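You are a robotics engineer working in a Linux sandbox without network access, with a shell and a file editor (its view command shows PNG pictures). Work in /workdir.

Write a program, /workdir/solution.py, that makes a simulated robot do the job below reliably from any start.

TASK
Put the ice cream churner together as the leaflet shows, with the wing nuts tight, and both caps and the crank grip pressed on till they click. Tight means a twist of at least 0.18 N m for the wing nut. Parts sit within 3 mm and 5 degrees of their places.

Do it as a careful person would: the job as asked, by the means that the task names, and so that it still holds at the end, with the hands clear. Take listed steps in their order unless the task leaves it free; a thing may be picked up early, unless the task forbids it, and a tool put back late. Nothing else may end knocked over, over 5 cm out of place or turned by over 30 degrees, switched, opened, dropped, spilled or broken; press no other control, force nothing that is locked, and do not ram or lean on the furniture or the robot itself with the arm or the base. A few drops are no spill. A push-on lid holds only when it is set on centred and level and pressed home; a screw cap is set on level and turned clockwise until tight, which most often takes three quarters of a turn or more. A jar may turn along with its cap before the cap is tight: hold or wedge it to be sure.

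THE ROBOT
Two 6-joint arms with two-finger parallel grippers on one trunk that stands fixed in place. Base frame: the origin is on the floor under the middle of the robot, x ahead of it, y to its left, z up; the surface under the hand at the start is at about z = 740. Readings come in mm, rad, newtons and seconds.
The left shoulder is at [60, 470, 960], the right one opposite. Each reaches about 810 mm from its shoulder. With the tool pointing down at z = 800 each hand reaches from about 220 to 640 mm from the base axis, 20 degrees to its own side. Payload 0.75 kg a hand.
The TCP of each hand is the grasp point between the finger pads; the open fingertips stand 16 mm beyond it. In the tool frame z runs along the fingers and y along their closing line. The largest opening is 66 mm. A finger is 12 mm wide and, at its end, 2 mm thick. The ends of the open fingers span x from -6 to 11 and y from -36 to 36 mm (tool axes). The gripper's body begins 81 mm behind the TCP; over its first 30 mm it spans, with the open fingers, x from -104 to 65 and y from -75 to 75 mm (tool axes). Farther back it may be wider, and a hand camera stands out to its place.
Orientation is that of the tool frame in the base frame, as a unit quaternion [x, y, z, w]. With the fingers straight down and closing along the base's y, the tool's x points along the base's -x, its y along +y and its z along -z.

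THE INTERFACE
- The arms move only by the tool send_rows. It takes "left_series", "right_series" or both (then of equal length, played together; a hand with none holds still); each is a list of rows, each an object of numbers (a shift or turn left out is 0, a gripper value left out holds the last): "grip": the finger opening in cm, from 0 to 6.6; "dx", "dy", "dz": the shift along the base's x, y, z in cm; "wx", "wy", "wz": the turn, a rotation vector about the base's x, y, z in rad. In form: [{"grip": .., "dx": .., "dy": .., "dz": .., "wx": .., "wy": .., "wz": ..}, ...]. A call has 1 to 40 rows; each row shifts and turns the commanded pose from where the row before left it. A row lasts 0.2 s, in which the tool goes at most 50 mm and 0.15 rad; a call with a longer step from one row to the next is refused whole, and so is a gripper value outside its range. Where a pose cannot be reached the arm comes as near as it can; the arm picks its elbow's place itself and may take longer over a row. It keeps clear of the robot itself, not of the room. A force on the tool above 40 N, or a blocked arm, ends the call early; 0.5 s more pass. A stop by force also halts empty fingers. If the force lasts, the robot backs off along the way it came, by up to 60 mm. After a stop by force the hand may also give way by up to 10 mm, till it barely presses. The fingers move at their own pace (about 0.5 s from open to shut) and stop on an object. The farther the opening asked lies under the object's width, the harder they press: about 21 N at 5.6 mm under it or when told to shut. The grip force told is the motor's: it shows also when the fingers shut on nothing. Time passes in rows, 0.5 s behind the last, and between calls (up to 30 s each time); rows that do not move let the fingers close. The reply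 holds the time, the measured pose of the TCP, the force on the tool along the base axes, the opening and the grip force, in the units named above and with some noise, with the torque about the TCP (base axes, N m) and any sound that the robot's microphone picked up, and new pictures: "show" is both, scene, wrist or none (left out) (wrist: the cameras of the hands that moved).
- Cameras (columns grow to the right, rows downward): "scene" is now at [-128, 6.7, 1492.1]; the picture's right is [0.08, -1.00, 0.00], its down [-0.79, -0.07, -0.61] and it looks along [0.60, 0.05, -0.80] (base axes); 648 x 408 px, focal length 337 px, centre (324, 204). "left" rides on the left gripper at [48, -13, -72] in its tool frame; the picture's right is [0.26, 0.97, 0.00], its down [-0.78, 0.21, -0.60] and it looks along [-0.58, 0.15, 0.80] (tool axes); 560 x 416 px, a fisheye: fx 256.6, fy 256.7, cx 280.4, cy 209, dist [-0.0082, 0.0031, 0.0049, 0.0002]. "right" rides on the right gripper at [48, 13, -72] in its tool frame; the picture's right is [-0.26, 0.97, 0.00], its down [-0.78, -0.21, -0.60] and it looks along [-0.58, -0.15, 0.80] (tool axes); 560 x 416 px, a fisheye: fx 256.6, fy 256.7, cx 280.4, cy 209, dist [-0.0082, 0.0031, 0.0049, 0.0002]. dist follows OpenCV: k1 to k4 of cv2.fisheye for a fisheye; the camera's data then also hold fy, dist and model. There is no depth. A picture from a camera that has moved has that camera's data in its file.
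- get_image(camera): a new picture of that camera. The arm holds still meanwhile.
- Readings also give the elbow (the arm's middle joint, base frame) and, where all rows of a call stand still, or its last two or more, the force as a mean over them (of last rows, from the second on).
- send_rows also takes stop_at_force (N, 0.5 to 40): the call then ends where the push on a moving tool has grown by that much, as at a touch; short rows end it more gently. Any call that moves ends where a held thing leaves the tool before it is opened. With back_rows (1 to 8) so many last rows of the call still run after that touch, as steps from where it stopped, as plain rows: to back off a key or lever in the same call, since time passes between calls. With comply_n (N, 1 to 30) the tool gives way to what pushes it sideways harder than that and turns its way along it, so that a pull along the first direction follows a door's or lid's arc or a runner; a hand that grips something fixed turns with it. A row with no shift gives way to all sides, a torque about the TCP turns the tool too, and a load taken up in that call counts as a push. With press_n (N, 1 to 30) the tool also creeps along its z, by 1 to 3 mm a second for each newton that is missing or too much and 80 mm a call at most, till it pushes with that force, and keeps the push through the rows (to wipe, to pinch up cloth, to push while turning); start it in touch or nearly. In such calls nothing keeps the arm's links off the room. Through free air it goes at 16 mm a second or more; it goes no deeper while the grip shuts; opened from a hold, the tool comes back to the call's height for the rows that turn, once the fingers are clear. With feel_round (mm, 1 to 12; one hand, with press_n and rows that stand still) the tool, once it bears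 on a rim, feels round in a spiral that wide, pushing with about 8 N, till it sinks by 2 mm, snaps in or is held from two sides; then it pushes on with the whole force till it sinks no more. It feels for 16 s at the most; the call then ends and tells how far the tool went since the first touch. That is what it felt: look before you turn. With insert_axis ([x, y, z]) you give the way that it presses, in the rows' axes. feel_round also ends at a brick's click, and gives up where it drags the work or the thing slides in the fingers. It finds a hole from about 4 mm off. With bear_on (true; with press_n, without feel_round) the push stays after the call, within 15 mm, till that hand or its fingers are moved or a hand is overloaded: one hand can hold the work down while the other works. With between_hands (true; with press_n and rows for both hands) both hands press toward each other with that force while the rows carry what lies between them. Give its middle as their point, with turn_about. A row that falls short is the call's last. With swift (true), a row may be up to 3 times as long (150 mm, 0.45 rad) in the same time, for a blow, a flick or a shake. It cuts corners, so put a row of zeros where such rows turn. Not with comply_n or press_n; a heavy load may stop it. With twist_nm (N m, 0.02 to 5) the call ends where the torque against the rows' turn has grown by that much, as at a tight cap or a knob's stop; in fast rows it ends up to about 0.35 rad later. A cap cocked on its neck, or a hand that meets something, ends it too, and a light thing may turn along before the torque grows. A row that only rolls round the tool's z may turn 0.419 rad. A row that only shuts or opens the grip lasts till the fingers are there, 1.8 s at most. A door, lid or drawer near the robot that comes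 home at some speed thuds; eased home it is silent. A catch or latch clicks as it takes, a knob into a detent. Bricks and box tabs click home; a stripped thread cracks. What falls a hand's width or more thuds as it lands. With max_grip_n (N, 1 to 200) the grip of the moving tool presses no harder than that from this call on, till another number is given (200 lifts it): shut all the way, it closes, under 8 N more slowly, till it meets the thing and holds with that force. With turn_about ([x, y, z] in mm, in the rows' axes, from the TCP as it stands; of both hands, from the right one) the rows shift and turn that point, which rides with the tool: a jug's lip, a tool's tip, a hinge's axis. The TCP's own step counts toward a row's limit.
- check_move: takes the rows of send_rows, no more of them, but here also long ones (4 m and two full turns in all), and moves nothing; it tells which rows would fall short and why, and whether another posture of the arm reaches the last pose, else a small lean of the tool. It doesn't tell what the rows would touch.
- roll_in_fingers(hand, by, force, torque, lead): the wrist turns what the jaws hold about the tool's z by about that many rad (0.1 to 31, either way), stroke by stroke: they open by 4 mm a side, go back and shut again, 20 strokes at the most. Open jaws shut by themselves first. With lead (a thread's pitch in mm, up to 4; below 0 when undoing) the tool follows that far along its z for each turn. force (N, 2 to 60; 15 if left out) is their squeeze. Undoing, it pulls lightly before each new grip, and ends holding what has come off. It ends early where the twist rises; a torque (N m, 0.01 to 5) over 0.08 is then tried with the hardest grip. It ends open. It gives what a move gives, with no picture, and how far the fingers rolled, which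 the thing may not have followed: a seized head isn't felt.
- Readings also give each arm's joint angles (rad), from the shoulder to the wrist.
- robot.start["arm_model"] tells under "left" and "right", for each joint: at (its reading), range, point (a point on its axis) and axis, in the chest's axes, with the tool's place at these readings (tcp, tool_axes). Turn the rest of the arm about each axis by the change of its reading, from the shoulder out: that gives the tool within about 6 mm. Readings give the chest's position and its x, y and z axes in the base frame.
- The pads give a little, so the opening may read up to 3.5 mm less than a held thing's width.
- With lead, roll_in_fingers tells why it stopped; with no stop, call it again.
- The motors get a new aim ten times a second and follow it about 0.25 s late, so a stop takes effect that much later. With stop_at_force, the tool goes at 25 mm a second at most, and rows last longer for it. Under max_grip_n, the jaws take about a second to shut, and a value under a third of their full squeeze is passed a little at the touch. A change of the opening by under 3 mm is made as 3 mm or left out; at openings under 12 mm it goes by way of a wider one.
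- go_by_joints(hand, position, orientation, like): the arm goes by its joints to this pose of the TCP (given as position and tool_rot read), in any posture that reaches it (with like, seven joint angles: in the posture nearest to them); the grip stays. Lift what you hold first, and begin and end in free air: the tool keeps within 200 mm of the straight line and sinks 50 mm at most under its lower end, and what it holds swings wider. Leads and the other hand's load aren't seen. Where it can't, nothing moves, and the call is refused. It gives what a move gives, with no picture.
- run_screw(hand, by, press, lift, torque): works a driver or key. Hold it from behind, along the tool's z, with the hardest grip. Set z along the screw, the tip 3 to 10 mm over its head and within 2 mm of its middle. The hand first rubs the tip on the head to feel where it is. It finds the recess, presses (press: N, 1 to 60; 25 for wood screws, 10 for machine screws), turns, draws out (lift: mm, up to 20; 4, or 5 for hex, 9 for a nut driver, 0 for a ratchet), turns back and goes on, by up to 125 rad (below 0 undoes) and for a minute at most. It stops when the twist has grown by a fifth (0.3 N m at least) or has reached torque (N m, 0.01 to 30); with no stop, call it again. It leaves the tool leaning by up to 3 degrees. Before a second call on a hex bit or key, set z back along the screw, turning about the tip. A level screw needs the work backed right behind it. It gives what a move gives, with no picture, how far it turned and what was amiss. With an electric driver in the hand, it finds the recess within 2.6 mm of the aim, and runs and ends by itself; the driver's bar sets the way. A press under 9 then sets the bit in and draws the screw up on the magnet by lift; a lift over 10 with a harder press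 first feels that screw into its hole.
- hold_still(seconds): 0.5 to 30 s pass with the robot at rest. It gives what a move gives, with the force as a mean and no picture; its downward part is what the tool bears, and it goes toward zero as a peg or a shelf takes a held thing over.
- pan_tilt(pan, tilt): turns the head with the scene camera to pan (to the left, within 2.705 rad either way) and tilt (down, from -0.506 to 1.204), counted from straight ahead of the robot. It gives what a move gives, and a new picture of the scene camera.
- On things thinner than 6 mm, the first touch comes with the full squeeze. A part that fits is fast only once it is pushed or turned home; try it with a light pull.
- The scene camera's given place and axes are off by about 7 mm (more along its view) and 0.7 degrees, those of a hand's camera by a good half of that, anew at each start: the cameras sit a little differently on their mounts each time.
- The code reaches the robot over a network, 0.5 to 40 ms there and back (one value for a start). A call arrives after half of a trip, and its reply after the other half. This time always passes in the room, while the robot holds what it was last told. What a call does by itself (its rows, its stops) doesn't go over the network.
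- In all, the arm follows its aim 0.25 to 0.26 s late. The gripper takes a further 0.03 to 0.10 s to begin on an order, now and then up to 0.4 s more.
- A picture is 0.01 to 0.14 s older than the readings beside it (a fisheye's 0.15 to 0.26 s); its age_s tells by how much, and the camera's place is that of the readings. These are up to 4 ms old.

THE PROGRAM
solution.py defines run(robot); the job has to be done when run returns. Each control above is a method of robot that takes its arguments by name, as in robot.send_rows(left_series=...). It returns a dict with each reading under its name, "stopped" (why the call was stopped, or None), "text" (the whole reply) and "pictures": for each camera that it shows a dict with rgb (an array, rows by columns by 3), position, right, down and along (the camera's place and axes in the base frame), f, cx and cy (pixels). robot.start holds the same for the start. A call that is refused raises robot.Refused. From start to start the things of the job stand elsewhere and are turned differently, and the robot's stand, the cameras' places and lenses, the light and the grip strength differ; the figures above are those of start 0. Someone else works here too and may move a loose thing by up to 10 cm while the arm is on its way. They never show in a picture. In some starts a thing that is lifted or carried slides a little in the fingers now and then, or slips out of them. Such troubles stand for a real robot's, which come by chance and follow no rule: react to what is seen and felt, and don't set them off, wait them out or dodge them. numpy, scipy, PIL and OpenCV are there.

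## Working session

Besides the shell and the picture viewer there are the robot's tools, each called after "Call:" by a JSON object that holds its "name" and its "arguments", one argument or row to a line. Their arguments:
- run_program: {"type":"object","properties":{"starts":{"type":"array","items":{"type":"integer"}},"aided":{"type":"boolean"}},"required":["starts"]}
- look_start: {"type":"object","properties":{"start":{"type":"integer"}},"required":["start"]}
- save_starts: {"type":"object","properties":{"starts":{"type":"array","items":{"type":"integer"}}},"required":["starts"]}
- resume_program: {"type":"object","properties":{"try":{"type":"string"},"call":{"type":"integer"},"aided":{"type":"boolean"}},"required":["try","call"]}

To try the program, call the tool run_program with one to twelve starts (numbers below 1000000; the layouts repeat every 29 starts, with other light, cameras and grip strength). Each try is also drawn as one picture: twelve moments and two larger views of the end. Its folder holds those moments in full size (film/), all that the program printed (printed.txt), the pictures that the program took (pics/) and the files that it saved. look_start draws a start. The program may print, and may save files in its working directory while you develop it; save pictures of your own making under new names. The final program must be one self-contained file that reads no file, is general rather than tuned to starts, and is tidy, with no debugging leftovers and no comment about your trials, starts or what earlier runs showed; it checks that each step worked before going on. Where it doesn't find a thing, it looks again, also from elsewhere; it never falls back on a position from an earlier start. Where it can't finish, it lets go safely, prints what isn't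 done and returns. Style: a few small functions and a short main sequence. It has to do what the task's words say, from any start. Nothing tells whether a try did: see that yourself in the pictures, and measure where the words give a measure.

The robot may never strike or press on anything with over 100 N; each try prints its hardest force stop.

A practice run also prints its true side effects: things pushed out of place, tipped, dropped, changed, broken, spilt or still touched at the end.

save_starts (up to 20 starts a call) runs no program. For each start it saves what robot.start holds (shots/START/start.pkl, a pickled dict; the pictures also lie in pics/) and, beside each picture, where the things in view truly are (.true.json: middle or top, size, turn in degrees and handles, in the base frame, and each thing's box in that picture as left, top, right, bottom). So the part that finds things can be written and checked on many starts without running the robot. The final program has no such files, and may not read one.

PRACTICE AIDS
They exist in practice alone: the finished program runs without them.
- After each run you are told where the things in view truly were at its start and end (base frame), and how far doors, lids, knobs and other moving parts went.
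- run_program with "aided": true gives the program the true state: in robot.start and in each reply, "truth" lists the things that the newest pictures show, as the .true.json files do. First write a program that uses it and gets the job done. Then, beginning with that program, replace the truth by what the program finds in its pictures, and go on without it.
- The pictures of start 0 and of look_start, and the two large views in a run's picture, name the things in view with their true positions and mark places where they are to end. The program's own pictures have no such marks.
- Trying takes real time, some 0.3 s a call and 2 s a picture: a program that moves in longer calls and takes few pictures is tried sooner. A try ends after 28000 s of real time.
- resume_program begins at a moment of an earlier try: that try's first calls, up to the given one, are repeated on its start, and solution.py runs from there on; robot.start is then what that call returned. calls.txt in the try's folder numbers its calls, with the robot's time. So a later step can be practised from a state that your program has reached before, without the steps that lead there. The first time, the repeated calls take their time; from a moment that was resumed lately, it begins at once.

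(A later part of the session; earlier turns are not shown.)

```bash
cd /workdir; cat src/arm.py src/bench.py
```

```text
from fit import *
from hand import *


# ---------------------------------------------------------------- one arm

STICKING = np.array([4.4, 11, 8, 3.5, 1.5, 6.5]) * 1e-3
STIFFNESS = np.array([70, 250, 230, 45, 70, 10]) * 1e3
OPEN = 66.0


def read_joints(reply, side):
    """The joint angles, sharpened with the finer reading of the tool's place."""
    q = np.array(reply[side + "_joint angles"])[[0, 1, 3, 4, 5, 6]]
    q = q * np.where([1, 0, 0, 1, 0, 1], -SIDES[side], 1)
    tool = frame(reply[side + "_position"], Rotation.from_quat(reply[side + "_tool_rot"]).as_matrix())
    weights = np.repeat([20, 1700], 3)
    system = np.r_[jacobian(side, q) * weights[:, None], np.eye(6) * 1500]
    return q + np.linalg.lstsq(system, np.r_[gap(forward(side, q), tool) * weights, np.zeros(6)], rcond=None)[0]


def eased(count):
    return (1 - np.cos(np.arange(1, count + 1) * np.pi / count)) / 2


class Arm:
    """Moves one arm by its true tool pose, making up for its joints' offsets, sag and friction."""

    def __init__(self, robot, side):
        self.robot, self.side = robot, side
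        self.mount, self.trim, self.held, self.hold = camera_mount(side), np.zeros(6), None, None
        self.correct(np.zeros(12))
        self.note(robot.start)
        self.resync()

    def correct(self, errors):
        """Takes on the offsets of the six joints and the step by which the arm's base is off."""
        self.errors, self.offsets = errors, errors[:6]
        self.base = nudged(frame(shoulder(self.side)), errors[6:]) @ frame(-shoulder(self.side))

    def note(self, reply):
        self.reply, self.q, self.opening = reply, read_joints(reply, self.side), reply[self.side + "_opening"]
        self.stopped = reply.get("stopped")
        self.heard = " ".join(line for line in reply.get("text", "").lower().split("\n") if "sound" in line or "click" in line)
        if self.stopped:
            self.aim = self.q

    def resync(self):
        """Makes the commanded pose a known one again."""
        self.aim = self.q + self.sag(self.q)
        tool = forward(self.side, self.aim)
        self.note(self.robot.go_by_joints(hand=self.side, position=list(tool[:3, 3]),
                                          orientation=list(Rotation.from_matrix(tool[:3, :3]).as_quat())))

    def pose(self, q):
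        return self.base @ forward(self.side, q + self.offsets)

    def angles(self, tools):
        return backward(self.side, inv(self.base) @ tools) - self.offsets

    @property
    def tool(self):
        return self.pose(self.q)

    def sag(self, q):
        reach = UPPER[2] * np.sin(q[1]) + UPPER[0] * np.cos(q[1])
        return self.trim - np.array([0, 10 + reach / 20, 10, 0, 3, 0]) * 1e-3

    def send(self, aims, grip=None, **options):
        poses = [forward(self.side, q) for q in [self.aim, *aims]]
        rows = [dict(zip(("dx", "dy", "dz", "wx", "wy", "wz"), gap(a, b) * np.repeat([0.1, 1], 3)))
                for a, b in zip(poses, poses[1:])]
        if grip is not None:
            rows[0]["grip"] = np.clip(grip, 0, OPEN) / 10
        for start in range(0, len(rows), 40):
            self.aim = aims[:start + 40][-1]
            self.note(self.robot.send_rows(**{self.side + "_series": rows[start:start + 40]}, **options))
            if self.stopped:
                break

    def follow(self, path, **options):
        """Goes through the postures, leading each joint by its friction, and ends with the joints slack."""
        aims, at, way = [], self.q, np.zeros(6)
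        for q in path:
            moves = abs(q - at) > 3e-3
            way, at = np.where(moves, np.sign(q - at), way), np.where(moves, q, at)
            aims.append(q + self.sag(q) + way * STICKING)
        self.send(aims + [aims[-1], path[-1] + self.sag(path[-1])], **options)

    def alight(self, tool, within=0.8, tries=4):
        """Comes down exactly on a tool pose: every joint arrives moving, so that its friction is known."""
        goal = self.angles(tool)
        moves = jacobian(self.side, goal + self.offsets)[:3]
        rise = np.array([5, 0, -8, 0, 0, 6]) * 1e-3
        rise[[1, 3, 4]] = np.linalg.solve(moves[:, [1, 3, 4]], 8 * Z - moves @ rise)
        lead = np.sign(rise) * STICKING
        for _ in range(tries):
            end = goal + self.sag(goal) - lead
            self.send([end + (rise + 2 * lead) * share for share in (1.3, 1.3, 0.9, 0.6, 0.35, 0.2, 0.1, 0)])
            miss = gap(self.tool, tool)
            if self.stopped:
                return
            self.trim += np.clip(goal - self.q, -0.015, 0.015) * 0.5
            if norm(miss[:3] * (1, 1, 0.4)) < within:
                return

    def glide(self, *goals):
        """Goes by the joints from posture to posture."""
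        path = []
        for start, goal in zip((self.q, *goals), goals):
            poses = [forward(self.side, q) for q in np.linspace(start, goal, 9)]
            steps = np.array([gap(a, b) for a, b in zip(poses, poses[1:])]).reshape(8, 2, 3)
            count = int((np.linalg.norm(steps, axis=2) * 8 / (24, 0.075)).max()) + 2
            path += [start + (goal - start) * share for share in eased(count)]
        self.follow(path)

    def slide(self, tool, pace=12.0, **options):
        """Goes straight to a tool pose, by about pace mm a row."""
        start = self.tool
        step = gap(start, tool)
        count = int(max(norm(step[:3]) / pace, norm(step[3:]) / 0.06)) + 1
        self.follow([self.angles(nudged(start, step * share)) for share in eased(count)], **options)

    def press(self, tool, force):
        """Pushes straight down at a tool pose, then eases off."""
        q = self.angles(tool)
        rest, push = q + self.sag(q), -jacobian(self.side, q + self.offsets)[2] * force / STIFFNESS
        self.send([rest + push * share for share in (0.15, 0.3, 0.45, 0.6, 0.75, 0.9, 1, 1, 1, 1, 0.7, 0.4, 0.15)])

    def roll(self, angle, pace=0.4, **options):
        """Turns the last joint alone."""
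        count = int(abs(angle) / pace) + 1
        self.send([self.aim + np.eye(6)[5] * angle * (k + 1) / count for k in range(count)], **options)

    def grip(self, opening, **options):
        self.send([self.aim] * 2, grip=opening, **options)

    def look(self):
        self.send([self.aim], show="wrist")
        view = View(self.reply["pictures"][self.side], self.tool @ self.mount)
        mask_fingers(view, self.mount, self.opening)
        view.arm, view.q, view.tool = self, self.q, self.tool
        return view

    def over(self, heading, radius, height, tilt=0.0, roll=0.0, aside=0.0):
        """The posture that holds the tool so far out from the shoulder; headings count away from the middle."""
        s = SIDES[self.side]
        at = (*(shoulder(self.side)[:2] + polar(radius, heading * s)), height)
        return self.angles(tool_pose(at, (heading + aside) * s, tilt, roll * s))

    def home(self):
        return self.over(0.3, 260, 1080)
from plan import *
from tune import *


# ---------------------------------------------------------------- handling things

LIFT = np.array([0, -1, 0, 0, 1, 0])


def trace(*words):
    print(*[np.round(w, 2) if isinstance(w, (float, np.ndarray, np.floating)) else w for w in words])


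class Trouble(Exception):
    """A step did not go as planned, and has to be begun anew."""


class Bench:
    """The two arms, the table and the things on it, as far as they are known."""

    def __init__(self, robot):
        self.robot, self.arms = robot, [Arm(robot, side) for side in SIDES]
        self.table, self.things = survey(robot, self.arms)

    def all(self, kind):
        return [thing for thing in self.things if thing.kind == kind]

    def others(self, thing):
        return [other for other in self.things if other is not thing]

    def relief(self, but=None):
        return Relief(self.table, self.others(but))

    def bulk(self, arm, hold=None):
        """Points all over the hand and what it holds, in the tool's frame."""
        load = apply(inv(arm.hold), arm.held.shape.points[::9]) if arm.held else np.zeros((0, 3))
        return np.r_[BODY, finger_points(arm.opening)[0], load]

    def above(self, arm, tool, least=25):
        """The pose straight above a tool pose in which the hand is clear of everything near it."""
        return raised(tool, max(least, 14 - self.relief(arm.held).room(carried(tool, self.bulk(arm)), 20)))

    def travel(self, arm, goal):
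        """Goes to a posture, as high as it takes to pass over everything, with the other arm out of the way."""
        for other in self.arms:
            if other is not arm and abs(other.q - other.home()).max() > 0.2 and abs(goal - arm.home()).max() > 0.2:
                self.travel(other, other.home())
        relief, bulk, goal = self.relief(arm.held), self.bulk(arm), np.clip(goal, LOWEST, HIGHEST)

        def room(lift):
            path = np.linspace(arm.q, goal, 30) + LIFT * lift
            return relief.room(carried(np.array([arm.pose(q) for q in path]), bulk), 20).min()

        lift = next((lift for lift in np.arange(0, 0.6, 0.04) if room(lift) > 8 + 60 * min(lift, 0.2)), 0.6)
        stops = [np.clip(q + LIFT * lift, LOWEST, HIGHEST) for q in (arm.q, goal)]
        arm.glide(*stops * bool(lift), goal)
        if arm.stopped:
            raise Trouble(arm.stopped)

    def hover(self, arm, tool, least=25):
        self.travel(arm, arm.angles(self.above(arm, tool, least)))

    def rise(self, arm):
        arm.slide(self.above(arm, arm.tool))

    def look(self, arm):
        """Takes a picture, measures in it how the held thing sits in the fingers, and blanks that thing out."""
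        view = arm.look()
        if arm.held:
            self.measure_hold(arm, view, [arm.hold])
            for solid in arm.held.shape.solids:
                view.cover(apply(arm.held.pose, solid.ends[:, 0]), 3)
        return view

    def measure_hold(self, arm, view, holds):
        fits = []
        for hold in holds:
            pose = view.tool @ inv(hold)
            spread = np.kron(np.eye(2), view.tool[:3, :3]) @ np.diag([2, 1, 2, 0.06, 0.1, 0.06])
            fits.append(Fit(view, arm.held.shape, pose, about(apply(view.tool, PINCH) - pose[:3, 3]) @ spread))
        best = max(fits, key=lambda fit: fit.score)
        trace("  hold", best.score, gap(view.tool @ inv(holds[0]), best.pose) * [1, 1, 1, 57.3, 57.3, 57.3])
        arm.held.pose = best.pose
        orient([view], arm.held)
        arm.hold = inv(arm.held.pose) @ view.tool

    def refit(self, views, thing, shift=3.0, swing=0.08):
        """Corrects the pose of a thing by close views, and tells how well it fits them."""
        spread = np.c_[thing.freedom(shift, swing), camera_spread(views[0], thing.pose, 0.6, 0.002)]
        held = [arm.held for arm in self.arms]
        fit = Fit(views, thing.shape, thing.pose, spread, solids([t for t in self.things if t not in held], thing))
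        trace("  see", thing.kind, fit.score, gap(thing.pose, fit.pose) * [1, 1, 1, 57.3, 57.3, 57.3])
        if fit.score > 0.3:
            thing.pose = fit.pose
        return fit.score

    def track_churner(self, views):
        """Corrects the pose of the tub, and with it those of all the parts seated in it."""
        tub = self.all("tub")[0]
        parts = [thing for thing in self.things if thing.seated or thing is tub]
        group = Shape(*[Placed(solid, inv(tub.pose) @ t.pose) for t in parts for solid in t.shape.solids], spacing=3)
        fit = Fit(views, group, tub.pose, np.c_[tub.freedom(4, 0.06), camera_spread(views[0], tub.pose, 0.3, 0.001)])
        trace("  churner", fit.score, gap(tub.pose, fit.pose) * [1, 1, 1, 57.3, 57.3, 57.3])
        shift = upright(*fit.pose[:2, 3], yaw_of(fit.pose)) @ inv(tub.pose)
        for part in parts:
            part.pose = shift @ part.pose

    def seize(self, arm, thing, grasp):
        """Looks at a thing from close by and shuts the fingers on it."""
        grasps = grasps_for(thing.kind)
        arm.grip(OPEN)
        self.hover(arm, thing.pose @ grasps.poses[grasp], 35)
        view, expected = arm.look(), thing.pose
        if self.refit([view], thing) < 0.3:
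            raise Trouble(f"the {thing.kind} is not where it was")
        orient([view], thing, solids(self.things, thing))
        if norm(gap(expected, thing.pose) * np.repeat([1, 40], 3)) > 8:
            raise Trouble(f"the {thing.kind} lies otherwise than thought")
        tool = thing.pose @ grasps.poses[grasp]
        arm.grip(grasps.openings[grasp])
        arm.slide(raised(tool, 12))
        arm.alight(tool, 1.2)
        miss = gap(tool, arm.tool)
        arm.grip(0)
        trace("  shut", arm.opening, grasps.widths[grasp], miss[:3], arm.stopped)
        arm.held, arm.hold = thing, inv(thing.pose) @ arm.tool

    def pick(self, arm, thing, grasp):
        self.seize(arm, thing, grasp)
        self.rise(arm)
        self.measure_hold(arm, arm.look(), [arm.hold, grasps_for(thing.kind).squared[grasp]])

    def release(self, arm):
        thing, arm.held = arm.held, None
        thing.pose = arm.tool @ inv(arm.hold)
        arm.grip(arm.opening + 11)
        self.rise(arm)

    def set_down(self, arm, pose):
        """Stands the held thing on the table."""
        thing = arm.held
        self.hover(arm, pose @ arm.hold)
        self.look(arm)
        tool = pose @ arm.hold
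        arm.slide(raised(tool, 12))
        arm.alight(raised(tool, 1.5), 2)
        arm.slide(raised(tool, -2))
        self.release(arm)
        if lean_of(pose) < 0.7:
            thing.pose = upright(*thing.pose[:2, 3], yaw_of(thing.pose))
        arm.grip(OPEN)
        self.refit([arm.look()], thing)

    def drag(self, tub, site):
        """Slides the tub toward a site by its wall, as far as one hold reaches."""
        grasps, relief = grasps_for("tub"), self.relief(tub)
        stages = np.array([nudged(tub.pose, gap(tub.pose, site) * share) for share in np.linspace(0, 1, 11)])
        own = grasps.own_costs(self.table, tub.pose, grasps.poses)
        costs = np.maximum.accumulate(grasps.efforts(self.arms, stages, grasps.poses, own, relief))
        rolls = np.stack([arm.angles(stages[:, None] @ grasps.poses)[..., 5] for arm in self.arms], 1)
        costs[abs(rolls - rolls[0]) > 3] = np.inf
        costs = costs - 1.0 * np.arange(11)[:, None, None]
        last, arm, grasp = np.unravel_index(costs.argmin(), costs.shape)
        trace("drag", last, arm, costs.min() + last)
        arm = self.arms[arm]
        self.seize(arm, tub, grasp)
        start, step = tub.pose, gap(tub.pose, stages[last])
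        count = int(max(norm(step[:3]) / 9, norm(step[3:]) / 0.06)) + 2
        arm.follow([arm.angles(nudged(start, step * share) @ arm.hold) for share in eased(count)])
        trace("  dragged", arm.stopped, gap(stages[last] @ arm.hold, arm.tool))
        self.release(arm)
        tub.pose = upright(*tub.pose[:2, 3], yaw_of(tub.pose))
        arm.grip(OPEN)
        self.refit([arm.look()], tub, 6, 0.15)
```

```bash
cd /workdir; cat src/job.py src/plan.py
```

```text
from bench import *


# ---------------------------------------------------------------- the churner

Seat = namedtuple("Seat", "base at turns entries twist")
SEATS = {  # on what a part sits and where, in how many turns, the heights at which it enters, and its play about z
    "pack": Seat("tub", (0, 0, TUB_FLOOR), 4, (78, 57), 0), "can": Seat("tub", (0, 0, TUB_FLOOR), 24, (96,), 0),
    "dasher": Seat("can", (0, 0, 4.3), 4, (110,), 0), "lid": Seat("can", (0, 0, 109), 24, (66, 36, 6), 0),
    "bridge": Seat("tub", (0, 0, POST_TOP), 2, (38, 16, 7), 0), "nut": Seat("bridge", (POST, 0, 8), 24, (), 0),
    "small gear": Seat("bridge", (0, 0, 8), 4, (30, 17), 0.1),
    "large gear": Seat("bridge", (*AXLE, 9), 1, (29, 7), 0.03), "grip": Seat("large gear", (*CRANK, 8), 24, (20,), 0),
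    "black cap": Seat("bridge", (*AXLE, 29), 24, (9,), 0), "white cap": Seat("bridge", (0, 0, 28), 24, (10,), 0)}
CLICKING = ("grip", "black cap", "white cap")
PECKS = np.r_[[(0, 0, 0), (0, 0, 1), (0, 0, -1)], np.c_[circle(2, 5), [0, 2, -2, 1, -1]]]


def levelled(pose):
    return upright(*pose[:2, 3], yaw_of(pose), pose[2, 3])


def base_pose(bench, kind):
    base = levelled(bench.all(SEATS[kind].base)[0].pose)
    return frame(base[:3, 3], bench.all("tub")[0].pose[:3, :3]) if kind == "dasher" else base


def seats(bench, kind):
    """The poses in which a part of that kind may yet be seated."""
    base, seat = base_pose(bench, kind), SEATS[kind]
    local = [frame(seat.at) @ turn @ turned(Z, np.pi / 4 * (kind == "pack")) for turn in quarters(seat.turns)]
    if kind == "nut":
        local += [turned(Z, np.pi) @ pose for pose in local]
    taken = [thing.middle for thing in bench.all(kind) if thing.seated]
    return np.array([base @ pose for pose in local
                     if all(norm(apply(base @ pose, SHAPES[kind].middle) - middle) > 30 for middle in taken)])


def sight(bench, arm, seat):
    """Looks at a seat from both sides of the hand and from above it, and gives its corrected pose."""
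    kind, views = arm.held.kind, []
    local, tool = inv(base_pose(bench, kind)) @ seat, bench.above(arm, seat @ arm.hold)
    for side in (1, -1, 0):
        q = arm.angles(bench.above(arm, frame(tool[:3, :3] @ (-20 * abs(side), 60 * side, 0) * (1, 1, 0)) @ tool, 0))
        if leeway(q) > 0 or not side:
            bench.travel(arm, q)
            views.append(bench.look(arm))
    bench.track_churner(views)
    bench.refit(views, bench.all(SEATS[kind].base)[0], 1.5, 0.02)
    return base_pose(bench, kind) @ local


def height_above(arm, seat):
    return (arm.tool @ inv(arm.hold))[2, 3] - seat[2, 3]


def poise(arm, seat, height):
    """Brings the held thing to rest exactly above its seat."""
    tool = raised(seat, height) @ arm.hold
    if arm.tool[2, 3] > tool[2, 3] + 16:
        arm.slide(raised(tool, 10))
    arm.alight(tool)
    trace("  over", height, gap(tool, arm.tool)[:3], arm.stopped)


def sink(arm, seat, height):
    """Lowers the held thing to a height above its seat, helps it on if it sticks, and tells if it got there."""
    arm.slide(raised(seat, height) @ arm.hold, pace=6)
    trace("  sink", height, gap(seat, arm.tool @ inv(arm.hold))[:3], arm.stopped, arm.reply[arm.side + "_wrist_force"])
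    if height_above(arm, seat) > height + 3:
        arm.press(raised(seat, height_above(arm, seat) - 1) @ arm.hold, 10)
        trace("  push", gap(seat, arm.tool @ inv(arm.hold))[:3], arm.stopped)
    return height_above(arm, seat) < height + 3


def enter(arm, seat, entry, first):
    """Gets the held thing past an entry, pecking round about if it is held up there."""
    for x, y, turn in PECKS:
        tried = nudged(seat, np.array([x, y, 0, 0, 0, turn * SEATS[arm.held.kind].twist]))
        if first or x or y or turn:
            poise(arm, tried, entry + 4)
        if sink(arm, tried, entry - 6):
            return tried
    raise Trouble(f"the {arm.held.kind} does not go in")


def click(arm, seat):
    """Presses the held thing down till it clicks."""
    for force in (16, 24, 30, 35):
        arm.press(raised(seat, height_above(arm, seat) - 1) @ arm.hold, force)
        trace("  press", force, gap(seat, arm.tool @ inv(arm.hold))[:3], arm.stopped, arm.heard)
        if "click" in arm.heard:
            return
    raise Trouble(f"the {arm.held.kind} does not click")


def screw(bench, arm, seat):
    """Starts the held nut on its stud, then takes it by its flat sides and runs it down till it is tight."""
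    seat = seat @ turned(Z, arm.angles(seat @ arm.hold)[5] + 2.5)
    poise(arm, seat, 12)
    sink(arm, seat, 3)
    arm.roll(1.5 * np.pi)
    trace("  started", gap(seat, arm.tool @ inv(arm.hold))[:3])
    bench.look(arm)
    if not 3 < height_above(arm, seat) < 6.6:
        raise Trouble("the nut does not take")
    q = arm.angles(seat @ arm.hold)
    arm.grip(46)
    for _ in range(20):
        arm.follow([np.r_[q[:5], angle] for angle in np.linspace(arm.q[5], q[5], 34)[1:]][2::3], grip=46)
        arm.grip(0)
        arm.roll(np.pi, 0.2, twist_nm=0.22)
        trace("  stroke", arm.q[5], arm.opening, arm.reply[arm.side + "_moment"][2], arm.stopped)
        if arm.stopped:
            arm.roll(0.6, 0.04, twist_nm=0.25)
            trace("  proof", arm.q[5], arm.reply[arm.side + "_moment"][2], arm.stopped)
        if arm.stopped:
            arm.grip(46)
            return
        arm.grip(46)
    raise Trouble("the nut does not get tight")


def insert(bench, arm, seat):
    thing, seat = arm.held, sight(bench, arm, seat)
    if thing.kind == "large gear":
        small = wrap(yaw_of(inv(seat) @ bench.all("small gear")[0].pose), np.pi / 6)
        seat = seat @ turned(Z, -small * 12 / 32)
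    for i, entry in enumerate(SEATS[thing.kind].entries):
        if thing.kind == "small gear" and i == 1 or thing.kind == "large gear" and i == 1:
            arm.slide(raised(seat, entry + 4) @ arm.hold, pace=6)
        seat = upright(*seat[:2, 3], yaw_of(enter(arm, seat, entry, i == 0)), seat[2, 3])
        if i == 0:
            bench.look(arm)
    if thing.kind == "nut":
        screw(bench, arm, seat)
    elif thing.kind in CLICKING:
        sink(arm, seat, 0)
        click(arm, seat)
    elif not sink(arm, seat, -0.5):
        raise Trouble(f"the {thing.kind} does not go home")
    if thing.kind == "nut":
        thing.pose, arm.held = upright(*seat[:2, 3], yaw_of(arm.tool @ inv(arm.hold)) + np.pi / 2, seat[2, 3]), None
        bench.rise(arm)
    else:
        bench.look(arm)
        bench.release(arm)
        thing.pose = seat
    arm.grip(OPEN)
    thing.seated, view = True, arm.look()
    bench.track_churner([view])
    bench.refit([view], thing, 1.5, 0.2 if thing.kind == "nut" else 0.05)


def carry(bench, things, goals, reserved=()):
    """Takes one of the things to a goal, or to a spot on the way there."""
    thing, way = min(((t, route(bench.arms, bench.table, t, bench.others(t), goals, reserved)) for t in things),
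                     key=lambda pair: pair[1].cost)
    trace("carry", thing.kind, way.arm.side, way.cost, thing.middle)
    bench.pick(way.arm, thing, way.grasp)
    place = best_place(way.arm, thing, way.arm.hold, way.arm.opening + 11, bench.relief(thing), way)
    if place < len(goals):
        insert(bench, way.arm, goals[place])
    else:
        bench.set_down(way.arm, way.places[place])


def place_tub(bench):
    tub = bench.all("tub")[0]
    for _ in range(9):
        site, blockers = work_site(bench.table, tub, bench.others(tub))
        trace("site", site[:2, 3], yaw_of(site), [t.kind for t in blockers])
        if blockers:
            lane = [Thing("tub", nudged(tub.pose, gap(tub.pose, site) * k / 4)) for k in range(1, 5)]
            carry(bench, blockers, np.zeros((0, 4, 4)), lane)
        elif norm(gap(tub.pose, site)) > 1:
            bench.drag(tub, site)
        else:
            return


def fit_part(bench, kind):
    count = sum(t.seated for t in bench.all(kind))
    for _ in range(5):
        try:
            carry(bench, [t for t in bench.all(kind) if not t.seated], seats(bench, kind))
        except Trouble as trouble:
            trace("TROUBLE", trouble)
            if any(arm.held for arm in bench.arms):
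                raise
        if sum(t.seated for t in bench.all(kind)) > count:
            return
from things import *
from arm import *


# ---------------------------------------------------------------- room to move

def skin(x0, x1, y0, y1, z0, z1):
    axes = [np.linspace(a, b, int((b - a) / 17) + 2) for a, b in ((x0, x1), (y0, y1), (z0, z1))]
    points = np.stack(np.meshgrid(*axes), -1).reshape(-1, 3)
    return points[((points == (x0, y0, z0)) | (points == (x1, y1, z1))).any(1)]


BODY = np.r_[skin(-28, 28, -76, 76, -125, -78), skin(-108, -45, -28, 28, -150, -85),
             skin(30, 66, -30, 30, -110, -70), skin(-40, 40, -40, 40, -280, -150)]
FINGER = np.r_[Shape(Hull(WEDGE), spacing=5).points, WEDGE, KNUCKLE]


def finger_points(opening):
    finger = FINGER + Y * np.reshape(opening, (-1, 1, 1)) / 2
    return np.concatenate([finger, finger * (1, -1, 1)], 1)


def carried(poses, points):
    return np.float32(points) @ np.float32(poses[..., :3, :3]).swapaxes(-1, -2) + np.float32(poses[..., None, :3, 3])


def raised(poses, height):
    return frame(Z * height) @ poses


class Relief:
    """How high things stand all over the table."""

    CELL = 1.5

    def __init__(self, table, things):
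        leaflet = cv2.dilate(np.minimum(np.cumsum(table.leaflet, 0) * CELL * 1.8, 265), np.ones((3, 3)))
        self.heights = cv2.resize(np.float32(TABLE + leaflet), None, fx=CELL / self.CELL, fy=CELL / self.CELL)
        for thing in things:
            points = apply(thing.pose, np.r_[thing.shape.points, thing.shape.filling])
            np.maximum.at(self.heights.ravel(), self.cells(points), np.float32(points[:, 2]))
        self.widened = {}

    def cells(self, points):
        rows, columns = (np.clip((points[..., i] - GROUND[0, 0, i]) / self.CELL + 0.5, 0, size - 1).astype(np.int32)
                         for i, size in enumerate(self.heights.shape))
        return rows * self.heights.shape[1] + columns

    def room(self, points, margin):
        """How far the lowest of the points is above everything within the margin around it."""
        if margin not in self.widened:
            disc = cv2.getStructuringElement(cv2.MORPH_ELLIPSE, (round(margin / self.CELL) * 2 + 1,) * 2)
            self.widened[margin] = cv2.dilate(self.heights, disc)
        return (points[..., 2] - self.widened[margin].take(self.cells(points))).min(-1)

    def crowding(self, tools, openings, roomy=5):
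        """The cost of having the hand at these poses: infinite where it would touch something."""
        body, fingers = carried(tools, BODY), carried(tools, finger_points(openings))
        fits = (self.room(body, 10) > 3) & (self.room(fingers, 1.5) > -0.5)
        return np.where(fits, 0.4 * (self.room(body, 20) < 10) + 0.6 * (self.room(fingers, roomy) < -0.5), np.inf)


def strain(arm, tools, rise):
    """The cost of the postures for these tool poses: infinite if the arm cannot also rise from there."""
    spare = np.minimum(leeway(arm.angles(tools)), leeway(arm.angles(raised(tools, rise))))
    tilt = np.arccos(np.clip(-tools[..., 2, 2], -1, 1))
    return np.where((spare > 0.04) & (tilt < 1.25), tilt ** 2 + 0.08 / np.maximum(spare, 0.04), np.inf)


# ---------------------------------------------------------------- grasps

AROUND = np.radians(np.arange(0, 360, 10))
RISES = {"tub": 90, "pack": 120, "can": 135, "dasher": 140, "lid": 90}


Pinch = namedtuple("Pinch", "frame width cost askew", defaults=(0.0, (0, 0, 0)))


def pinches(kind):
    """Where a thing may be pinched (y is the closing line), and how far askew the fingers may come at it."""
    def across(point, bearing):
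        return frame(point, Z * (bearing - np.pi / 2))

    def around(height, width):
        return [Pinch(across(Z * height, bearing), width) for bearing in AROUND[:18]]

    def wall(radius, height, width):
        return [Pinch(across((*polar(radius, bearing), height), bearing), width) for bearing in AROUND]

    def end_to_end(height, length):
        return [Pinch(frame((0, 2 * up, height), X * up * np.pi / 2), length, 3, (lean, 0, askew))
                for up in (1, -1) for lean in (0, -0.12, 0.12) for askew in (0, -0.25, 0.25)]

    slants = np.arange(-2, 3) * 0.3
    return {
        "tub": wall(74, 70, 9), "can": wall(41.5, 103, 2), "dasher": around(130, 10), "lid": around(19, 25.4),
        "pack": [Pinch(across((*polar(56.5, along), 88 - 8 * abs(lean)), along), 21, 4 * abs(along), (lean, 0, askew))
                 for along in (0, -0.25, 0.25) for lean in slants for askew in slants],
        "bridge": [Pinch(across(point, bearing), width, cost, (0, 0, askew)) for askew in (0, -0.25, 0.25)
                   for point, bearing, width, cost in (((0, -27, 7), 0, 30, 0), ((25, 0, 7), np.pi / 2, 34, 1),
                                                       ((-25, 0, 7), np.pi / 2, 34, 1))],
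        "large gear": around(15, 21), "small gear": around(15, 19), "grip": around(26, 19) + end_to_end(22.5, 45),
        "black cap": around(9.5, 17.6), "white cap": around(9.5, 15),
        "nut": [Pinch(across((0, y, z), 0), 34, 0.5 * (abs(y) == 2)) for y, z in ((0, 16), (2, 16), (-2, 16), (2.7, 9), (-2.7, 9))]
        + end_to_end(10, 20)}[kind]


class Grasps:
    """All the ways to hold a kind of thing: the tool's pose in its frame, before and after the fingers square it."""

    def __init__(self, kind):
        self.kind = kind
        tilts = np.radians(np.arange(-180, 180, 5 if kind in ("nut", "bridge") else 10))
        turns = [turned(Y, tilt) @ flip @ frame(-PINCH) for flip in quarters(2) for tilt in tilts]
        rows = [(p.frame @ frame(turn=p.askew) @ turn, p.frame @ turn, p.width, p.cost, norm(p.askew))
                for p in pinches(kind) for turn in turns]
        self.poses, self.squared, self.widths, costs, askew = map(np.array, zip(*rows))
        self.costs, self.openings = costs + 7 * askew, np.minimum(self.widths + 12 + 30 * askew, OPEN)
        coaxial = (self.squared[:, 2, 2] < -0.999) & (np.hypot(*self.squared[:, :2, 3].T) < 0.3)
        self.final = np.where(coaxial | (kind != "nut"), 0, np.inf)

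    def own_costs(self, table, pose, holds):
        """What each grasp costs with only the thing itself and the table top in the way."""
        pose = frame((400, 0, pose[2, 3]), pose[:3, :3])
        tools, costs = pose @ holds, np.full(len(holds), np.inf)
        down = (tools[:, 2, 2] < -0.3) & (abs((pose @ self.squared)[:, 2, 1]) < 0.4)
        costs[down] = Relief(table, [Thing(self.kind, pose)]).crowding(tools[down], self.openings[down], 3)
        return costs + self.costs

    def efforts(self, arms, poses, holds, own, relief=None):
        """The cost of each grasp by each arm, for the thing at each of the poses."""
        tools = poses[:, None] @ holds[np.isfinite(own)]
        costs = np.full((len(poses), len(arms), len(own)), np.inf)
        costs[..., np.isfinite(own)] = np.stack([strain(a, tools, RISES.get(self.kind, 70)) for a in arms], 1)
        costs += own
        for chunk in np.array_split(np.argwhere(np.isfinite(costs)), 1 + costs.size // 6000) if relief else ():
            pose, _, grasp = chunk.T
            costs[tuple(chunk.T)] += relief.crowding(poses[pose] @ holds[grasp], self.openings[grasp])
        return costs


grasps_for = cache(Grasps)


# ---------------------------------------------------------------- routes

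REGRASP = 4.0
Route = namedtuple("Route", "cost arm grasp places costs")


def free_spots(table, thing, others, stance, count=350):
    """Poses on the table, in the given stance, where there is room for the thing, with their costs."""
    free = table.open.copy()
    for other in others:
        outline = cv2.convexHull(np.float32(apply(other.pose, other.shape.points)[:, 1::-1] - GROUND[0, 0, ::-1]))
        cv2.fillConvexPoly(free, np.int32(outline / CELL), 0)
    space = cv2.distanceTransform(free, cv2.DIST_L2, 5) * CELL
    tries = np.random.default_rng(0).uniform((230, -1, 0), (660, 1, 2 * np.pi), (3000, 3))
    tries[:, 1] *= 200 + 380 * tries[:, 1] ** 4
    middle = frame(apply(stance, thing.shape.middle) * (-1, -1, 0)) @ stance
    spots = np.array([upright(*spot, 0) @ middle for spot in tries])
    room = on_plan(space, carried(spots, thing.shape.filling[:80])).min(1)
    spots, room = spots[room > 22][:count], room[room > 22][:count]
    return spots, np.maximum(55 - room, 0) / 20


def route(arms, table, thing, others, goals, reserved=()):
    """The best way to take a thing toward one of its goals, setting it down on the way if need be."""
    grasps, relief = grasps_for(thing.kind), Relief(table, others)
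    standing = grasps.own_costs(table, upright(0, 0), grasps.squared)
    picks = grasps.efforts(arms, thing.pose[None], grasps.poses, grasps.own_costs(table, thing.pose, grasps.poses),
                           relief)[0]
    puts = grasps.efforts(arms, goals, grasps.squared, standing + grasps.final, relief).min(0, initial=np.inf)
    totals, places, costs = picks + puts, [goals], [np.zeros(len(goals))]
    stances = [upright(0, 0)]
    if lean_of(thing.pose) > 0.7:
        stances += [thing.pose] + [upright(0, 0, z=TABLE + 2) @ turned(X, a) for a in (-0.25, 0.25)
                                   if thing.kind == "nut"]
    for stance in stances:
        spots, fees = free_spots(table, thing, [*others, *reserved], stance)
        fees += REGRASP + 3 * min(lean_of(stance), 1)
        if totals.min() > picks.min() + fees.min(initial=np.inf):
            own = grasps.own_costs(table, stance, grasps.squared)
            own[(picks.min(0) > picks.min() + 5) & (grasps.costs > 0)] = np.inf
            there, checked = grasps.efforts(arms, spots, grasps.squared, own), set()
            onward = (there + np.minimum(puts, 3 * REGRASP)).min((1, 2))
            ways = fees + onward + (there + picks).min((1, 2))
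            while (best := ways.argmin()) not in checked and ways[best] < totals.min():
                there[best] = grasps.efforts(arms, spots[[best]], grasps.squared, own, relief)[0]
                onward[best] = (there[best] + np.minimum(puts, 3 * REGRASP)).min()
                ways[best] = fees[best] + onward[best] + (there[best] + picks).min()
                checked.add(best)
                totals = np.minimum(totals, picks + there[best] + fees[best] + onward[best])
            fees += np.where([i in checked for i in range(len(spots))], onward, onward + 3)
        else:
            fees += 3 * REGRASP
        places.append(spots)
        costs.append(fees)
    arm, grasp = np.unravel_index(totals.argmin(), totals.shape)
    costs[0] += grasps.final[grasp]
    return Route(totals.min(), arms[arm], grasp, np.concatenate(places), np.concatenate(costs))


def best_place(arm, thing, hold, opening, relief, way):
    """The index of the place on a route that suits the way the thing is now held, or None."""
    tools = way.places @ hold
    costs = way.costs + strain(arm, tools, RISES.get(thing.kind, 70))
    costs[np.isfinite(costs)] += relief.crowding(tools[np.isfinite(costs)], opening)
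    return costs.argmin() if np.isfinite(costs.min()) else None


def distance_to(starts, ends, points):
    """How near each stretch on the table comes to the points."""
    along, offsets = (ends - starts)[:, None], points[:, :2] - starts[:, None]
    shares = np.clip((offsets * along).sum(2) / np.maximum((along * along).sum(2), 1), 0, 1)
    return np.linalg.norm(offsets - shares[..., None] * along, axis=2).min(1)


def work_site(table, tub, others):
    """Where the tub should stand for both arms to work on it, and the things that are in its way there."""
    here = np.r_[tub.pose[:2, 3], yaw_of(tub.pose)]
    sites = np.r_[[here], lattice((250, -150, here[2] - 1.5), (480, 200, here[2] + 1.6), 10).reshape(-1, 3)]
    sites = np.r_[[here], np.concatenate([sites[1:] + Z * turn for turn in np.arange(0, 3.1, 0.15)])]
    shoulders = np.array([shoulder(side)[:2] for side in SIDES])[:, None]
    studs = [np.linalg.norm(sites[:, :2] + polar(post, sites[:, 2]) - shoulders, axis=2).min(0) for post in (POST, -POST)]
    middle = np.linalg.norm(sites[:, :2] - shoulders, axis=2)
    costs = (np.maximum(np.max(studs, 0) - 500, 0) / 15) ** 2 + (np.maximum(middle - 520, 0) ** 2).sum(0) / 45 ** 2
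    costs += 100 * (on_plan(cv2.distanceTransform(table.open, cv2.DIST_L2, 5), sites[None])[0] * CELL < 85)
    costs[1:] += 3 + np.linalg.norm(sites[1:] - here, axis=1) / 150 + abs(sites[1:, 2] - here[2])
    starts = np.broadcast_to(here[:2], (len(sites), 2))
    blocks = np.array([distance_to(starts, sites[:, :2], apply(t.pose, t.shape.filling[:40])) < 112 for t in others])
    blocks[:, 0] = False
    best = (costs + [{"rest": 100, "bridge": 8}.get(t.kind, 2.5) for t in others] @ blocks).argmin()
    return upright(*sites[best]), [t for t, block in zip(others, blocks[:, best]) if block]
```

```bash
cd /workdir; cat src/geom.py src/kine.py src/hand.py src/parts.py; tail -40 runs/026_start5/printed.txt; cat devlib.py
```

```text
from collections import namedtuple
from functools import cache, cached_property

import cv2
import numpy as np
from scipy.spatial import ConvexHull
from scipy.spatial.transform import Rotation

X, Y, Z = np.eye(3)
TABLE = 740.0


# ---------------------------------------------------------------- geometry

def unit(v):
    return v / np.maximum(np.linalg.norm(v, axis=-1, keepdims=True), 1e-9)


def norm(v):
    return float(np.linalg.norm(v))


def wrap(angle, period=2 * np.pi):
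    return (angle + period / 2) % period - period / 2


def frame(at=(0, 0, 0), turn=(0, 0, 0)):
    """A pose (4 by 4) from a place and a rotation vector or matrix."""
    pose = np.eye(4)
    turn = np.asarray(turn, float)
    pose[:3, :3] = turn if turn.ndim == 2 else cv2.Rodrigues(turn)[0]
    pose[:3, 3] = at
    return pose


def turned(axis, angle):
    return frame(turn=axis * angle)


def inv(pose):
    return frame(-pose[:3, :3].T @ pose[:3, 3], pose[:3, :3].T)


def apply(pose, points):
    return np.asarray(points, float) @ pose[:3, :3].T + pose[:3, 3]


def rotvec(pose):
    return Rotation.from_matrix(pose[:3, :3]).as_rotvec()


def yaw_of(pose):
    return np.arctan2(pose[1, 0], pose[0, 0])


def lean_of(pose):
    return np.arccos(np.clip(pose[2, 2], -1, 1))


def upright(x, y, yaw=0.0, z=TABLE):
    return frame((x, y, z), Z * yaw)


def nudged(pose, step):
    """The pose shifted by step[:3] and turned about its own origin by step[3:]."""
    return frame(pose[:3, 3] + step[:3], frame(turn=step[3:])[:3, :3] @ pose[:3, :3])


def gap(a, b):
    """The step that nudges pose a onto pose b."""
    return np.r_[b[:3, 3] - a[:3, 3], rotvec(b @ inv(a))]


def polar(radius, angles):
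    return np.stack([radius * np.cos(angles), radius * np.sin(angles)], -1)


def circle(radius, count=32, at=(0, 0)):
    return polar(radius, np.arange(count) * 2 * np.pi / count) + at


def lattice(low, high, step):
    return np.stack(np.meshgrid(*[np.arange(a, b, step) for a, b in zip(low, high)], indexing="ij"), -1)


def level(points, z):
    return np.concatenate([points, np.full_like(points[..., :1], z)], -1)


def about(arm):
    """Turns a step about a point into the same step about an origin that lies arm before it."""
    return np.block([[np.eye(3), np.cross(np.eye(3), arm)], [np.zeros((3, 3)), np.eye(3)]])
from geom import *


# ---------------------------------------------------------------- kinematics

SIDES = {"left": 1, "right": -1}
UPPER, FORE, HAND = np.array([59.55, 0, 300]), 300.0, 199.75
LOWEST = np.array([-2.6, -1.5, 0.40, -2.0, 0.15, -2.95])
HIGHEST = np.array([2.6, 1.24, 2.9, 2.0, 2.1, 2.95])


def shoulder(side):
    return np.array([60, 470 * SIDES[side], 960.0])


def links(side, q):
    """The frames of the six joints and of the tool."""
    steps = ((shoulder(side), Z, q[0]), (0 * X, Y, q[1]), (UPPER, Y, q[2] - np.pi / 2), (0 * X, X, q[3]),
             (FORE * X, Y, q[4]), (0 * X, X, q[5]), (HAND * X, Y, np.pi / 2))
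    frames = [np.eye(4)]
    for at, axis, angle in steps:
        frames.append(frames[-1] @ frame(at, axis * angle))
    return frames[1:]


def forward(side, q):
    return links(side, q)[-1]


def jacobian(side, q):
    *joints, tool = links(side, q)
    axes = [joint[:3, i] for joint, i in zip(joints, (2, 1, 1, 0, 1, 0))]
    return np.array([np.r_[np.cross(a, tool[:3, 3] - j[:3, 3]), a] for a, j in zip(axes, joints)]).T


def backward(side, tools):
    """The joint angles for one tool pose or an array of them, with the elbow up and the wrist bent down."""
    x, y, z = np.moveaxis(tools[..., :3, 3] - HAND * tools[..., :3, 2] - shoulder(side), -1, 0)
    upper, crank, span = norm(UPPER), np.arctan2(UPPER[0], UPPER[2]), np.sqrt(x * x + y * y + z * z)
    lift = np.arccos(np.clip((upper ** 2 + span ** 2 - FORE ** 2) / (2 * upper * span), -1, 1))
    fold = np.arccos(np.clip((upper ** 2 + FORE ** 2 - span ** 2) / (2 * upper * FORE), -1, 1))
    q = [np.arctan2(y, x), np.arctan2(np.hypot(x, y), z) - lift - crank, np.pi - fold + crank]
    c0, s0, c, s = np.cos(q[0]), np.sin(q[0]), np.sin(q[1] + q[2]), -np.cos(q[1] + q[2])
    forearm = np.moveaxis([[c0 * c, s0 * c, -s], [-s0, c0, 0 * s], [c0 * s, s0 * s, c]], (0, 1), (-2, -1))
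    m = forearm @ tools[..., :3, :3]
    return np.stack(q + [np.arctan2(m[..., 1, 2], -m[..., 2, 2]), np.arccos(np.clip(m[..., 0, 2], -1, 1)),
                         np.arctan2(m[..., 0, 1], -m[..., 0, 0])], -1)


def leeway(q):
    """How far a posture is from the nearest joint limit (rad, below zero if beyond it)."""
    return np.minimum(q - LOWEST, HIGHEST - q).min(-1)


def tool_pose(at, heading, tilt=0.0, roll=0.0):
    """The tool pointing down, tilted toward the heading, then rolled about its own axis."""
    return frame(at, Z * heading) @ turned(Y, np.pi - tilt) @ turned(Z, roll)


def heading_to(side, point):
    return np.arctan2(point[1] - shoulder(side)[1], point[0] - shoulder(side)[0])
from shapes import *
from kine import *


# ---------------------------------------------------------------- the hand (tool frame)

PINCH = np.array([2.7, 0, 13.0])
WEDGE = [(7.6, 0, 16.7), (-2.1, 0, 16.5), (-27.4, 6.9, -53.2), (17.2, 5.6, -35), (7.6, 1.7, 16.7),
         (-2.1, 1.7, 16.5), (17.7, 24.7, -35), (-27.4, 24, -53.2)]
KNUCKLE = [(x, y, z) for y in (6, 26.5) for x, z in
           ((17.5, -36), (24, -45), (25.5, -52), (22, -58), (18, -81), (-22, -81), (-27.4, -56))]


def camera_mount(side):
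    s = SIDES[side]
    axes = np.array([[0.2565 * s, 0.9666, 0], [-0.7757, 0.2057 * s, -0.5966], [-0.5766, 0.1531 * s, 0.8025]])
    return frame((48.3, -12.8 * s, -72.1), Rotation.from_matrix(axes.T).as_matrix())


def both_fingers(corners, opening):
    return [(np.array(corners) + Y * opening / 2) * (1, s, 1) for s in (1, -1)]


@cache
def fingers(opening, piece=tuple(WEDGE)):
    return Shape(*[Hull(corners) for corners in both_fingers(piece, opening)], spacing=1.2)


def mask_fingers(view, mount, opening):
    """Marks the pixels that show the fingers as not clear."""
    for piece in (WEDGE, KNUCKLE):
        points = fingers(round(opening), tuple(piece)).points
        for finger in (points[points[:, 1] >= 0], points[points[:, 1] <= 0]):
            view.cover(apply(view.pose @ inv(mount), finger))
from shapes import *


# ---------------------------------------------------------------- the parts (mm, each standing as it is fitted)

POST, POST_TOP, TUB_FLOOR = 90.0, 150.0, 11.7
AXLE, CRANK = np.array([0, -55.4]), np.array([29.0, 0])


def pin(radius, low, high, at=(0, 0), taper=4.0):
    return spun((0, low), (radius, low), (radius, high - taper), (0.45 * radius, high), (0, high), at=at)


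def teeth(count, tip, root, phase=0.0):
    flank = [(root, 2.1), ((root + tip) / 2, 1.8), (tip, 0.8)]
    corners = [(r, -w) for r, w in flank] + flank[::-1]
    return [polar(r, phase + 2 * np.pi * k / count + w / r) for k in range(count) for r, w in corners]


def square(half):
    return [(half, half), (-half, half), (-half, -half), (half, -half)]


def quarters(count=4):
    return [turned(Z, 2 * np.pi * k / count) for k in range(count)]


ARC = np.radians(np.linspace(-39.5, 39.5, 13))
WING = [(6.9, 2.6), (13, 6), (17, 16.2), (14.9, 20), (9.8, 19), (5.8, 11.8)]
SHAPES = {
    "tub": Shape(
        spun((0, 0), (78, 0), (78, 13), (78.6, 13), (78.6, 23), (78, 23), (78, 64.5), (78.6, 64.5), (78.6, 74.5),
             (78, 74.5), (78, 89.5), (69.7, 89.5), (69.7, TUB_FLOOR), (0, TUB_FLOOR)),
        spun((43, TUB_FLOOR), (45, TUB_FLOOR), (45, 18), (43, 18)),
        *[box(51, 69.7, -1.8, 1.8, TUB_FLOOR, 68.5, turn) for turn in quarters()],
        *[box(78, 100, -11, 11, 49, 85.5, turn) for turn in quarters(2)],
        *[rod(7, 85.5, POST_TOP, (x, 0)) for x in (POST, -POST)],
        *[pin(2.9, POST_TOP, 166, (x, 0), 2.5) for x in (POST, -POST)], spacing=2.5),
    "pack": Shape(Solid(np.r_[polar(67, ARC), polar(46, ARC[::-1])], (0, 96)), rod(5, 96, 99, (56.4, 0)), spacing=2),
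    "can": Shape(spun((0, 0), (42, 0), (42, 115), (41, 115), (41, 1.5), (0, 1.5)), spacing=2),
    "dasher": Shape(
        rod(5, 0, 141), Solid(square(3), (141, 159)), pin(2.4, 159, 172, taper=2.3),
        *[box(29.5, 38, -1.5, 1.5, 0, 88.2, turn) for turn in quarters()],
        *[box(5, 29.5, -1.5, 1.5, low, high, turn) for turn in quarters()
          for low, high in ((0, 6.7), (39.7, 48), (81.3, 88.2))]),
    "lid": Shape(spun((5.4, 0), (40, 0), (40, 6), (44, 6), (44, 10), (12.7, 10), (12.7, 26), (5.4, 26))),
    "bridge": Shape(
        Solid([(-103, 17), (-103, -17), (-15, -17), (-15, -69.5), (15, -69.5), (15, -17), (103, -17), (103, 17)],
              (0, 8)),
        rod(8, 8, 9, AXLE), pin(4, 9, 38, AXLE), mark(circle(5.4), 8),
        *[mark(circle(3.4, at=(x, 0)), 8) for x in (POST, -POST)], spacing=1.2),
    "large gear": Shape(Solid(teeth(32, 42, 36.9, np.pi / 32), (0, 8)), rod(10.5, 8, 20), mark(circle(4.2), 20),
                        pin(2.9, 8, 28, CRANK), spacing=1.2),
    "small gear": Shape(Solid(teeth(12, 17, 12), (0, 8)), rod(9.5, 8, 20), mark(square(3.2), 20), spacing=0.8),
    "nut": Shape(spun((3.2, 0), (7.4, 0), (6.1, 11.2), (3.2, 11.2)),
                 *[Solid(WING, (-1.6, 1.6), turn @ turned(X, np.pi / 2)) for turn in quarters(2)], spacing=0.7),
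    "grip": Shape(spun((3, 0), (9.5, 0), (9.5, 43), (7.5, 45), (0, 45), (0, 20), (3, 20)), spacing=1),
    "black cap": Shape(rod(8.8, 0, 16, tip=2), spacing=0.8),
    "white cap": Shape(rod(7.5, 0, 16, tip=2), spacing=0.8),
    "rest": Shape(*[box(48.7, 61, -30, 30, 0, 12.5, turn) for turn in quarters(2)], box(-49, 49, -8.4, 8.4, 0, 3)),
}
  hold 0.76 [ 0.09 -0.21 -0.18  0.5  -0.2  -1.26]
  hold 0.75 [ 0.19 -0.23  0.39 -1.09  0.04  0.49]
Traceback (most recent call last):
  File "solution.py", line 8, in run
    fit_part(bench,kind); save(robot,kind.split()[0]+str(i),bench)
    ~~~~~~~~^^^^^^^^^^^^
  File "/workdir/src/job.py", line 185, in fit_part
    carry(bench, [t for t in bench.all(kind) if not t.seated], seats(bench, kind))
    ~~~~~^^^^^^^^^^^^^^^^^^^^^^^^^^^^^^^^^^^^^^^^^^^^^^^^^^^^^^^^^^^^^^^^^^^^^^^^^
  File "/workdir/src/job.py", line 164, in carry
    bench.set_down(way.arm, way.places[place])
    ~~~~~~~~~~~~~~^^^^^^^^^^^^^^^^^^^^^^^^^^^^
  File "/workdir/src/bench.py", line 145, in set_down
    arm.slide(raised(tool, 12))
    ~~~~~~~~~^^^^^^^^^^^^^^^^^^
  File "/workdir/src/arm.py", line 122, in slide
    self.follow([self.angles(nudged(start, step * share)) for share in eased(count)], **options)
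    ~~~~~~~~~~~^^^^^^^^^^^^^^^^^^^^^^^^^^^^^^^^^^^^^^^^^^^^^^^^^^^^^^^^^^^^^^^^^^^^^^^^^^^^^^^^^
  File "/workdir/src/arm.py", line 88, in follow
    self.send(aims + [aims[-1], path[-1] + self.sag(path[-1])], **options)
    ~~~~~~~~~^^^^^^^^^^^^^^^^^^^^^^^^^^^^^^^^^^^^^^^^^^^^^^^^^^^^^^^^^^^^^
  File "/workdir/devlib.py", line 50, in logged
    q0=arm.q; send(arm,aims,*a,**k); r=arm.reply
              ~~~~^^^^^^^^^^^^^^^^^
  File "/workdir/src/arm.py", line 77, in send
    self.note(self.robot.send_rows(**{self.side + "_series": rows[start:start + 40]}, **options))
              ~~~~~~~~~~~~~~~~~~~~^^^^^^^^^^^^^^^^^^^^^^^^^^^^^^^^^^^^^^^^^^^^^^^^^^^^^^^^^^^^^^
  File "/workdir/devlib.py", line 12, in call
    s.n+=1; return f(**kw)
                   ~^^^^^^
Refused: row 1 steps farther than a row can; nothing moved
"""dev: counting robot, state save/load"""
import sys,os; os.environ['OMP_NUM_THREADS']='1'; os.environ['OPENBLAS_NUM_THREADS']='1'
sys.path.insert(0,'/workdir/src')
import pickle, numpy as np
np.set_printoptions(precision=2,suppress=True,linewidth=170)
DEG=np.array([1,1,1,57.3,57.3,57.3])
class Counted:
    def __init__(s,robot,n=0): s.__dict__.update(r=robot,n=n,start=robot.start,Refused=robot.Refused)
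    def __getattr__(s,k):
        f=getattr(s.r,k)
        def call(**kw):
            s.n+=1; return f(**kw)
        return call
class Saver(pickle.Pickler):
    def persistent_id(s,o):
        from shapes import Shape
        from parts import SHAPES
        if isinstance(o,Counted): return 'robot'
        if isinstance(o,Shape):
            for k,v in SHAPES.items():
                if v is o: return k
def save(robot,name,state):
    with open(f'{name}.state','wb') as f: Saver(f).dump((robot.n,state))
    print('saved',name,'call',robot.n)
def load(robot,path):
    from parts import SHAPES
    r=Counted(robot) if robot else None
    class L(pickle.Unpickler):
        def persistent_load(s,k): return r if k=='robot' else SHAPES[k]
    n,state=L(open('/workdir/runs/'+path+'.state','rb')).load()
    if r: r.n=n
    return r,state
def truth(robot,*names):
    r=robot.get_image(camera='scene')
    for t in r['truth']['things'] if isinstance(r['truth'],dict) else r['truth']:
        if any(n in t['name'] for n in names): print('TRUE',{k:t[k] for k in t if k not in('box','size')})
def log_views(bench):
    """every wrist view goes to views.pkl with the calibrated poses"""
    from arm import Arm
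    plain=Arm.look
    def look(arm):
        v=plain(arm)
        with open('views.pkl','ab') as f:
            pickle.dump(dict(n=arm.robot.n,side=arm.side,picture=v.picture,pose=v.pose,tool=v.tool,mount=arm.mount,opening=arm.opening,q=arm.q,
                 held=arm.held and arm.held.kind,hold=arm.hold,things=[(t.kind,t.pose) for t in bench.things],truth=arm.reply.get('truth')),f)
        return v
    Arm.look=look
    send=Arm.send
    def logged(arm,aims,*a,**k):
        q0=arm.q; send(arm,aims,*a,**k); r=arm.reply
        with open('sends.pkl','ab') as f:
            pickle.dump(dict(n=arm.robot.n,side=arm.side,aims=aims,q0=q0,q=arm.q,t=r['t'],w=np.r_[r[arm.side+'_wrist_force'],r[arm.side+'_moment']],held=arm.held and arm.held.kind,stopped=arm.stopped,trim=arm.trim.copy(),text=r['text']),f)
    Arm.send=logged
def records(path):
    out=[]
    with open(f'/workdir/runs/{path}.pkl','rb') as f:
        while True:
            try: out.append(pickle.load(f))
            except EOFError: return out
def views(run):
    from view import View
    from hand import mask_fingers
    out={}
    with open(f'/workdir/runs/{run}/views.pkl','rb') as f:
        while True:
            try: d=pickle.load(f)
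            except EOFError: return out
            v=View(d['picture'],d['pose']); mask_fingers(v,d['mount'],d['opening']); v.__dict__.update({k:d[k] for k in d if k not in('picture','pose')}); out[d['n']]=v
def world(s):
    """calibrated survey of run 015: arms, table, things, views"""
    from c8 import offline
    from parts import SHAPES
    class L(pickle.Unpickler):
        def persistent_load(s,k): return SHAPES[k]
    arms,table,things,poses=L(open(f'/workdir/tmp/w{s}.pkl','rb')).load()
    _,V=offline(s)
    for v,p in zip(V,poses): v.pose=p
    return arms,table,things,V
```

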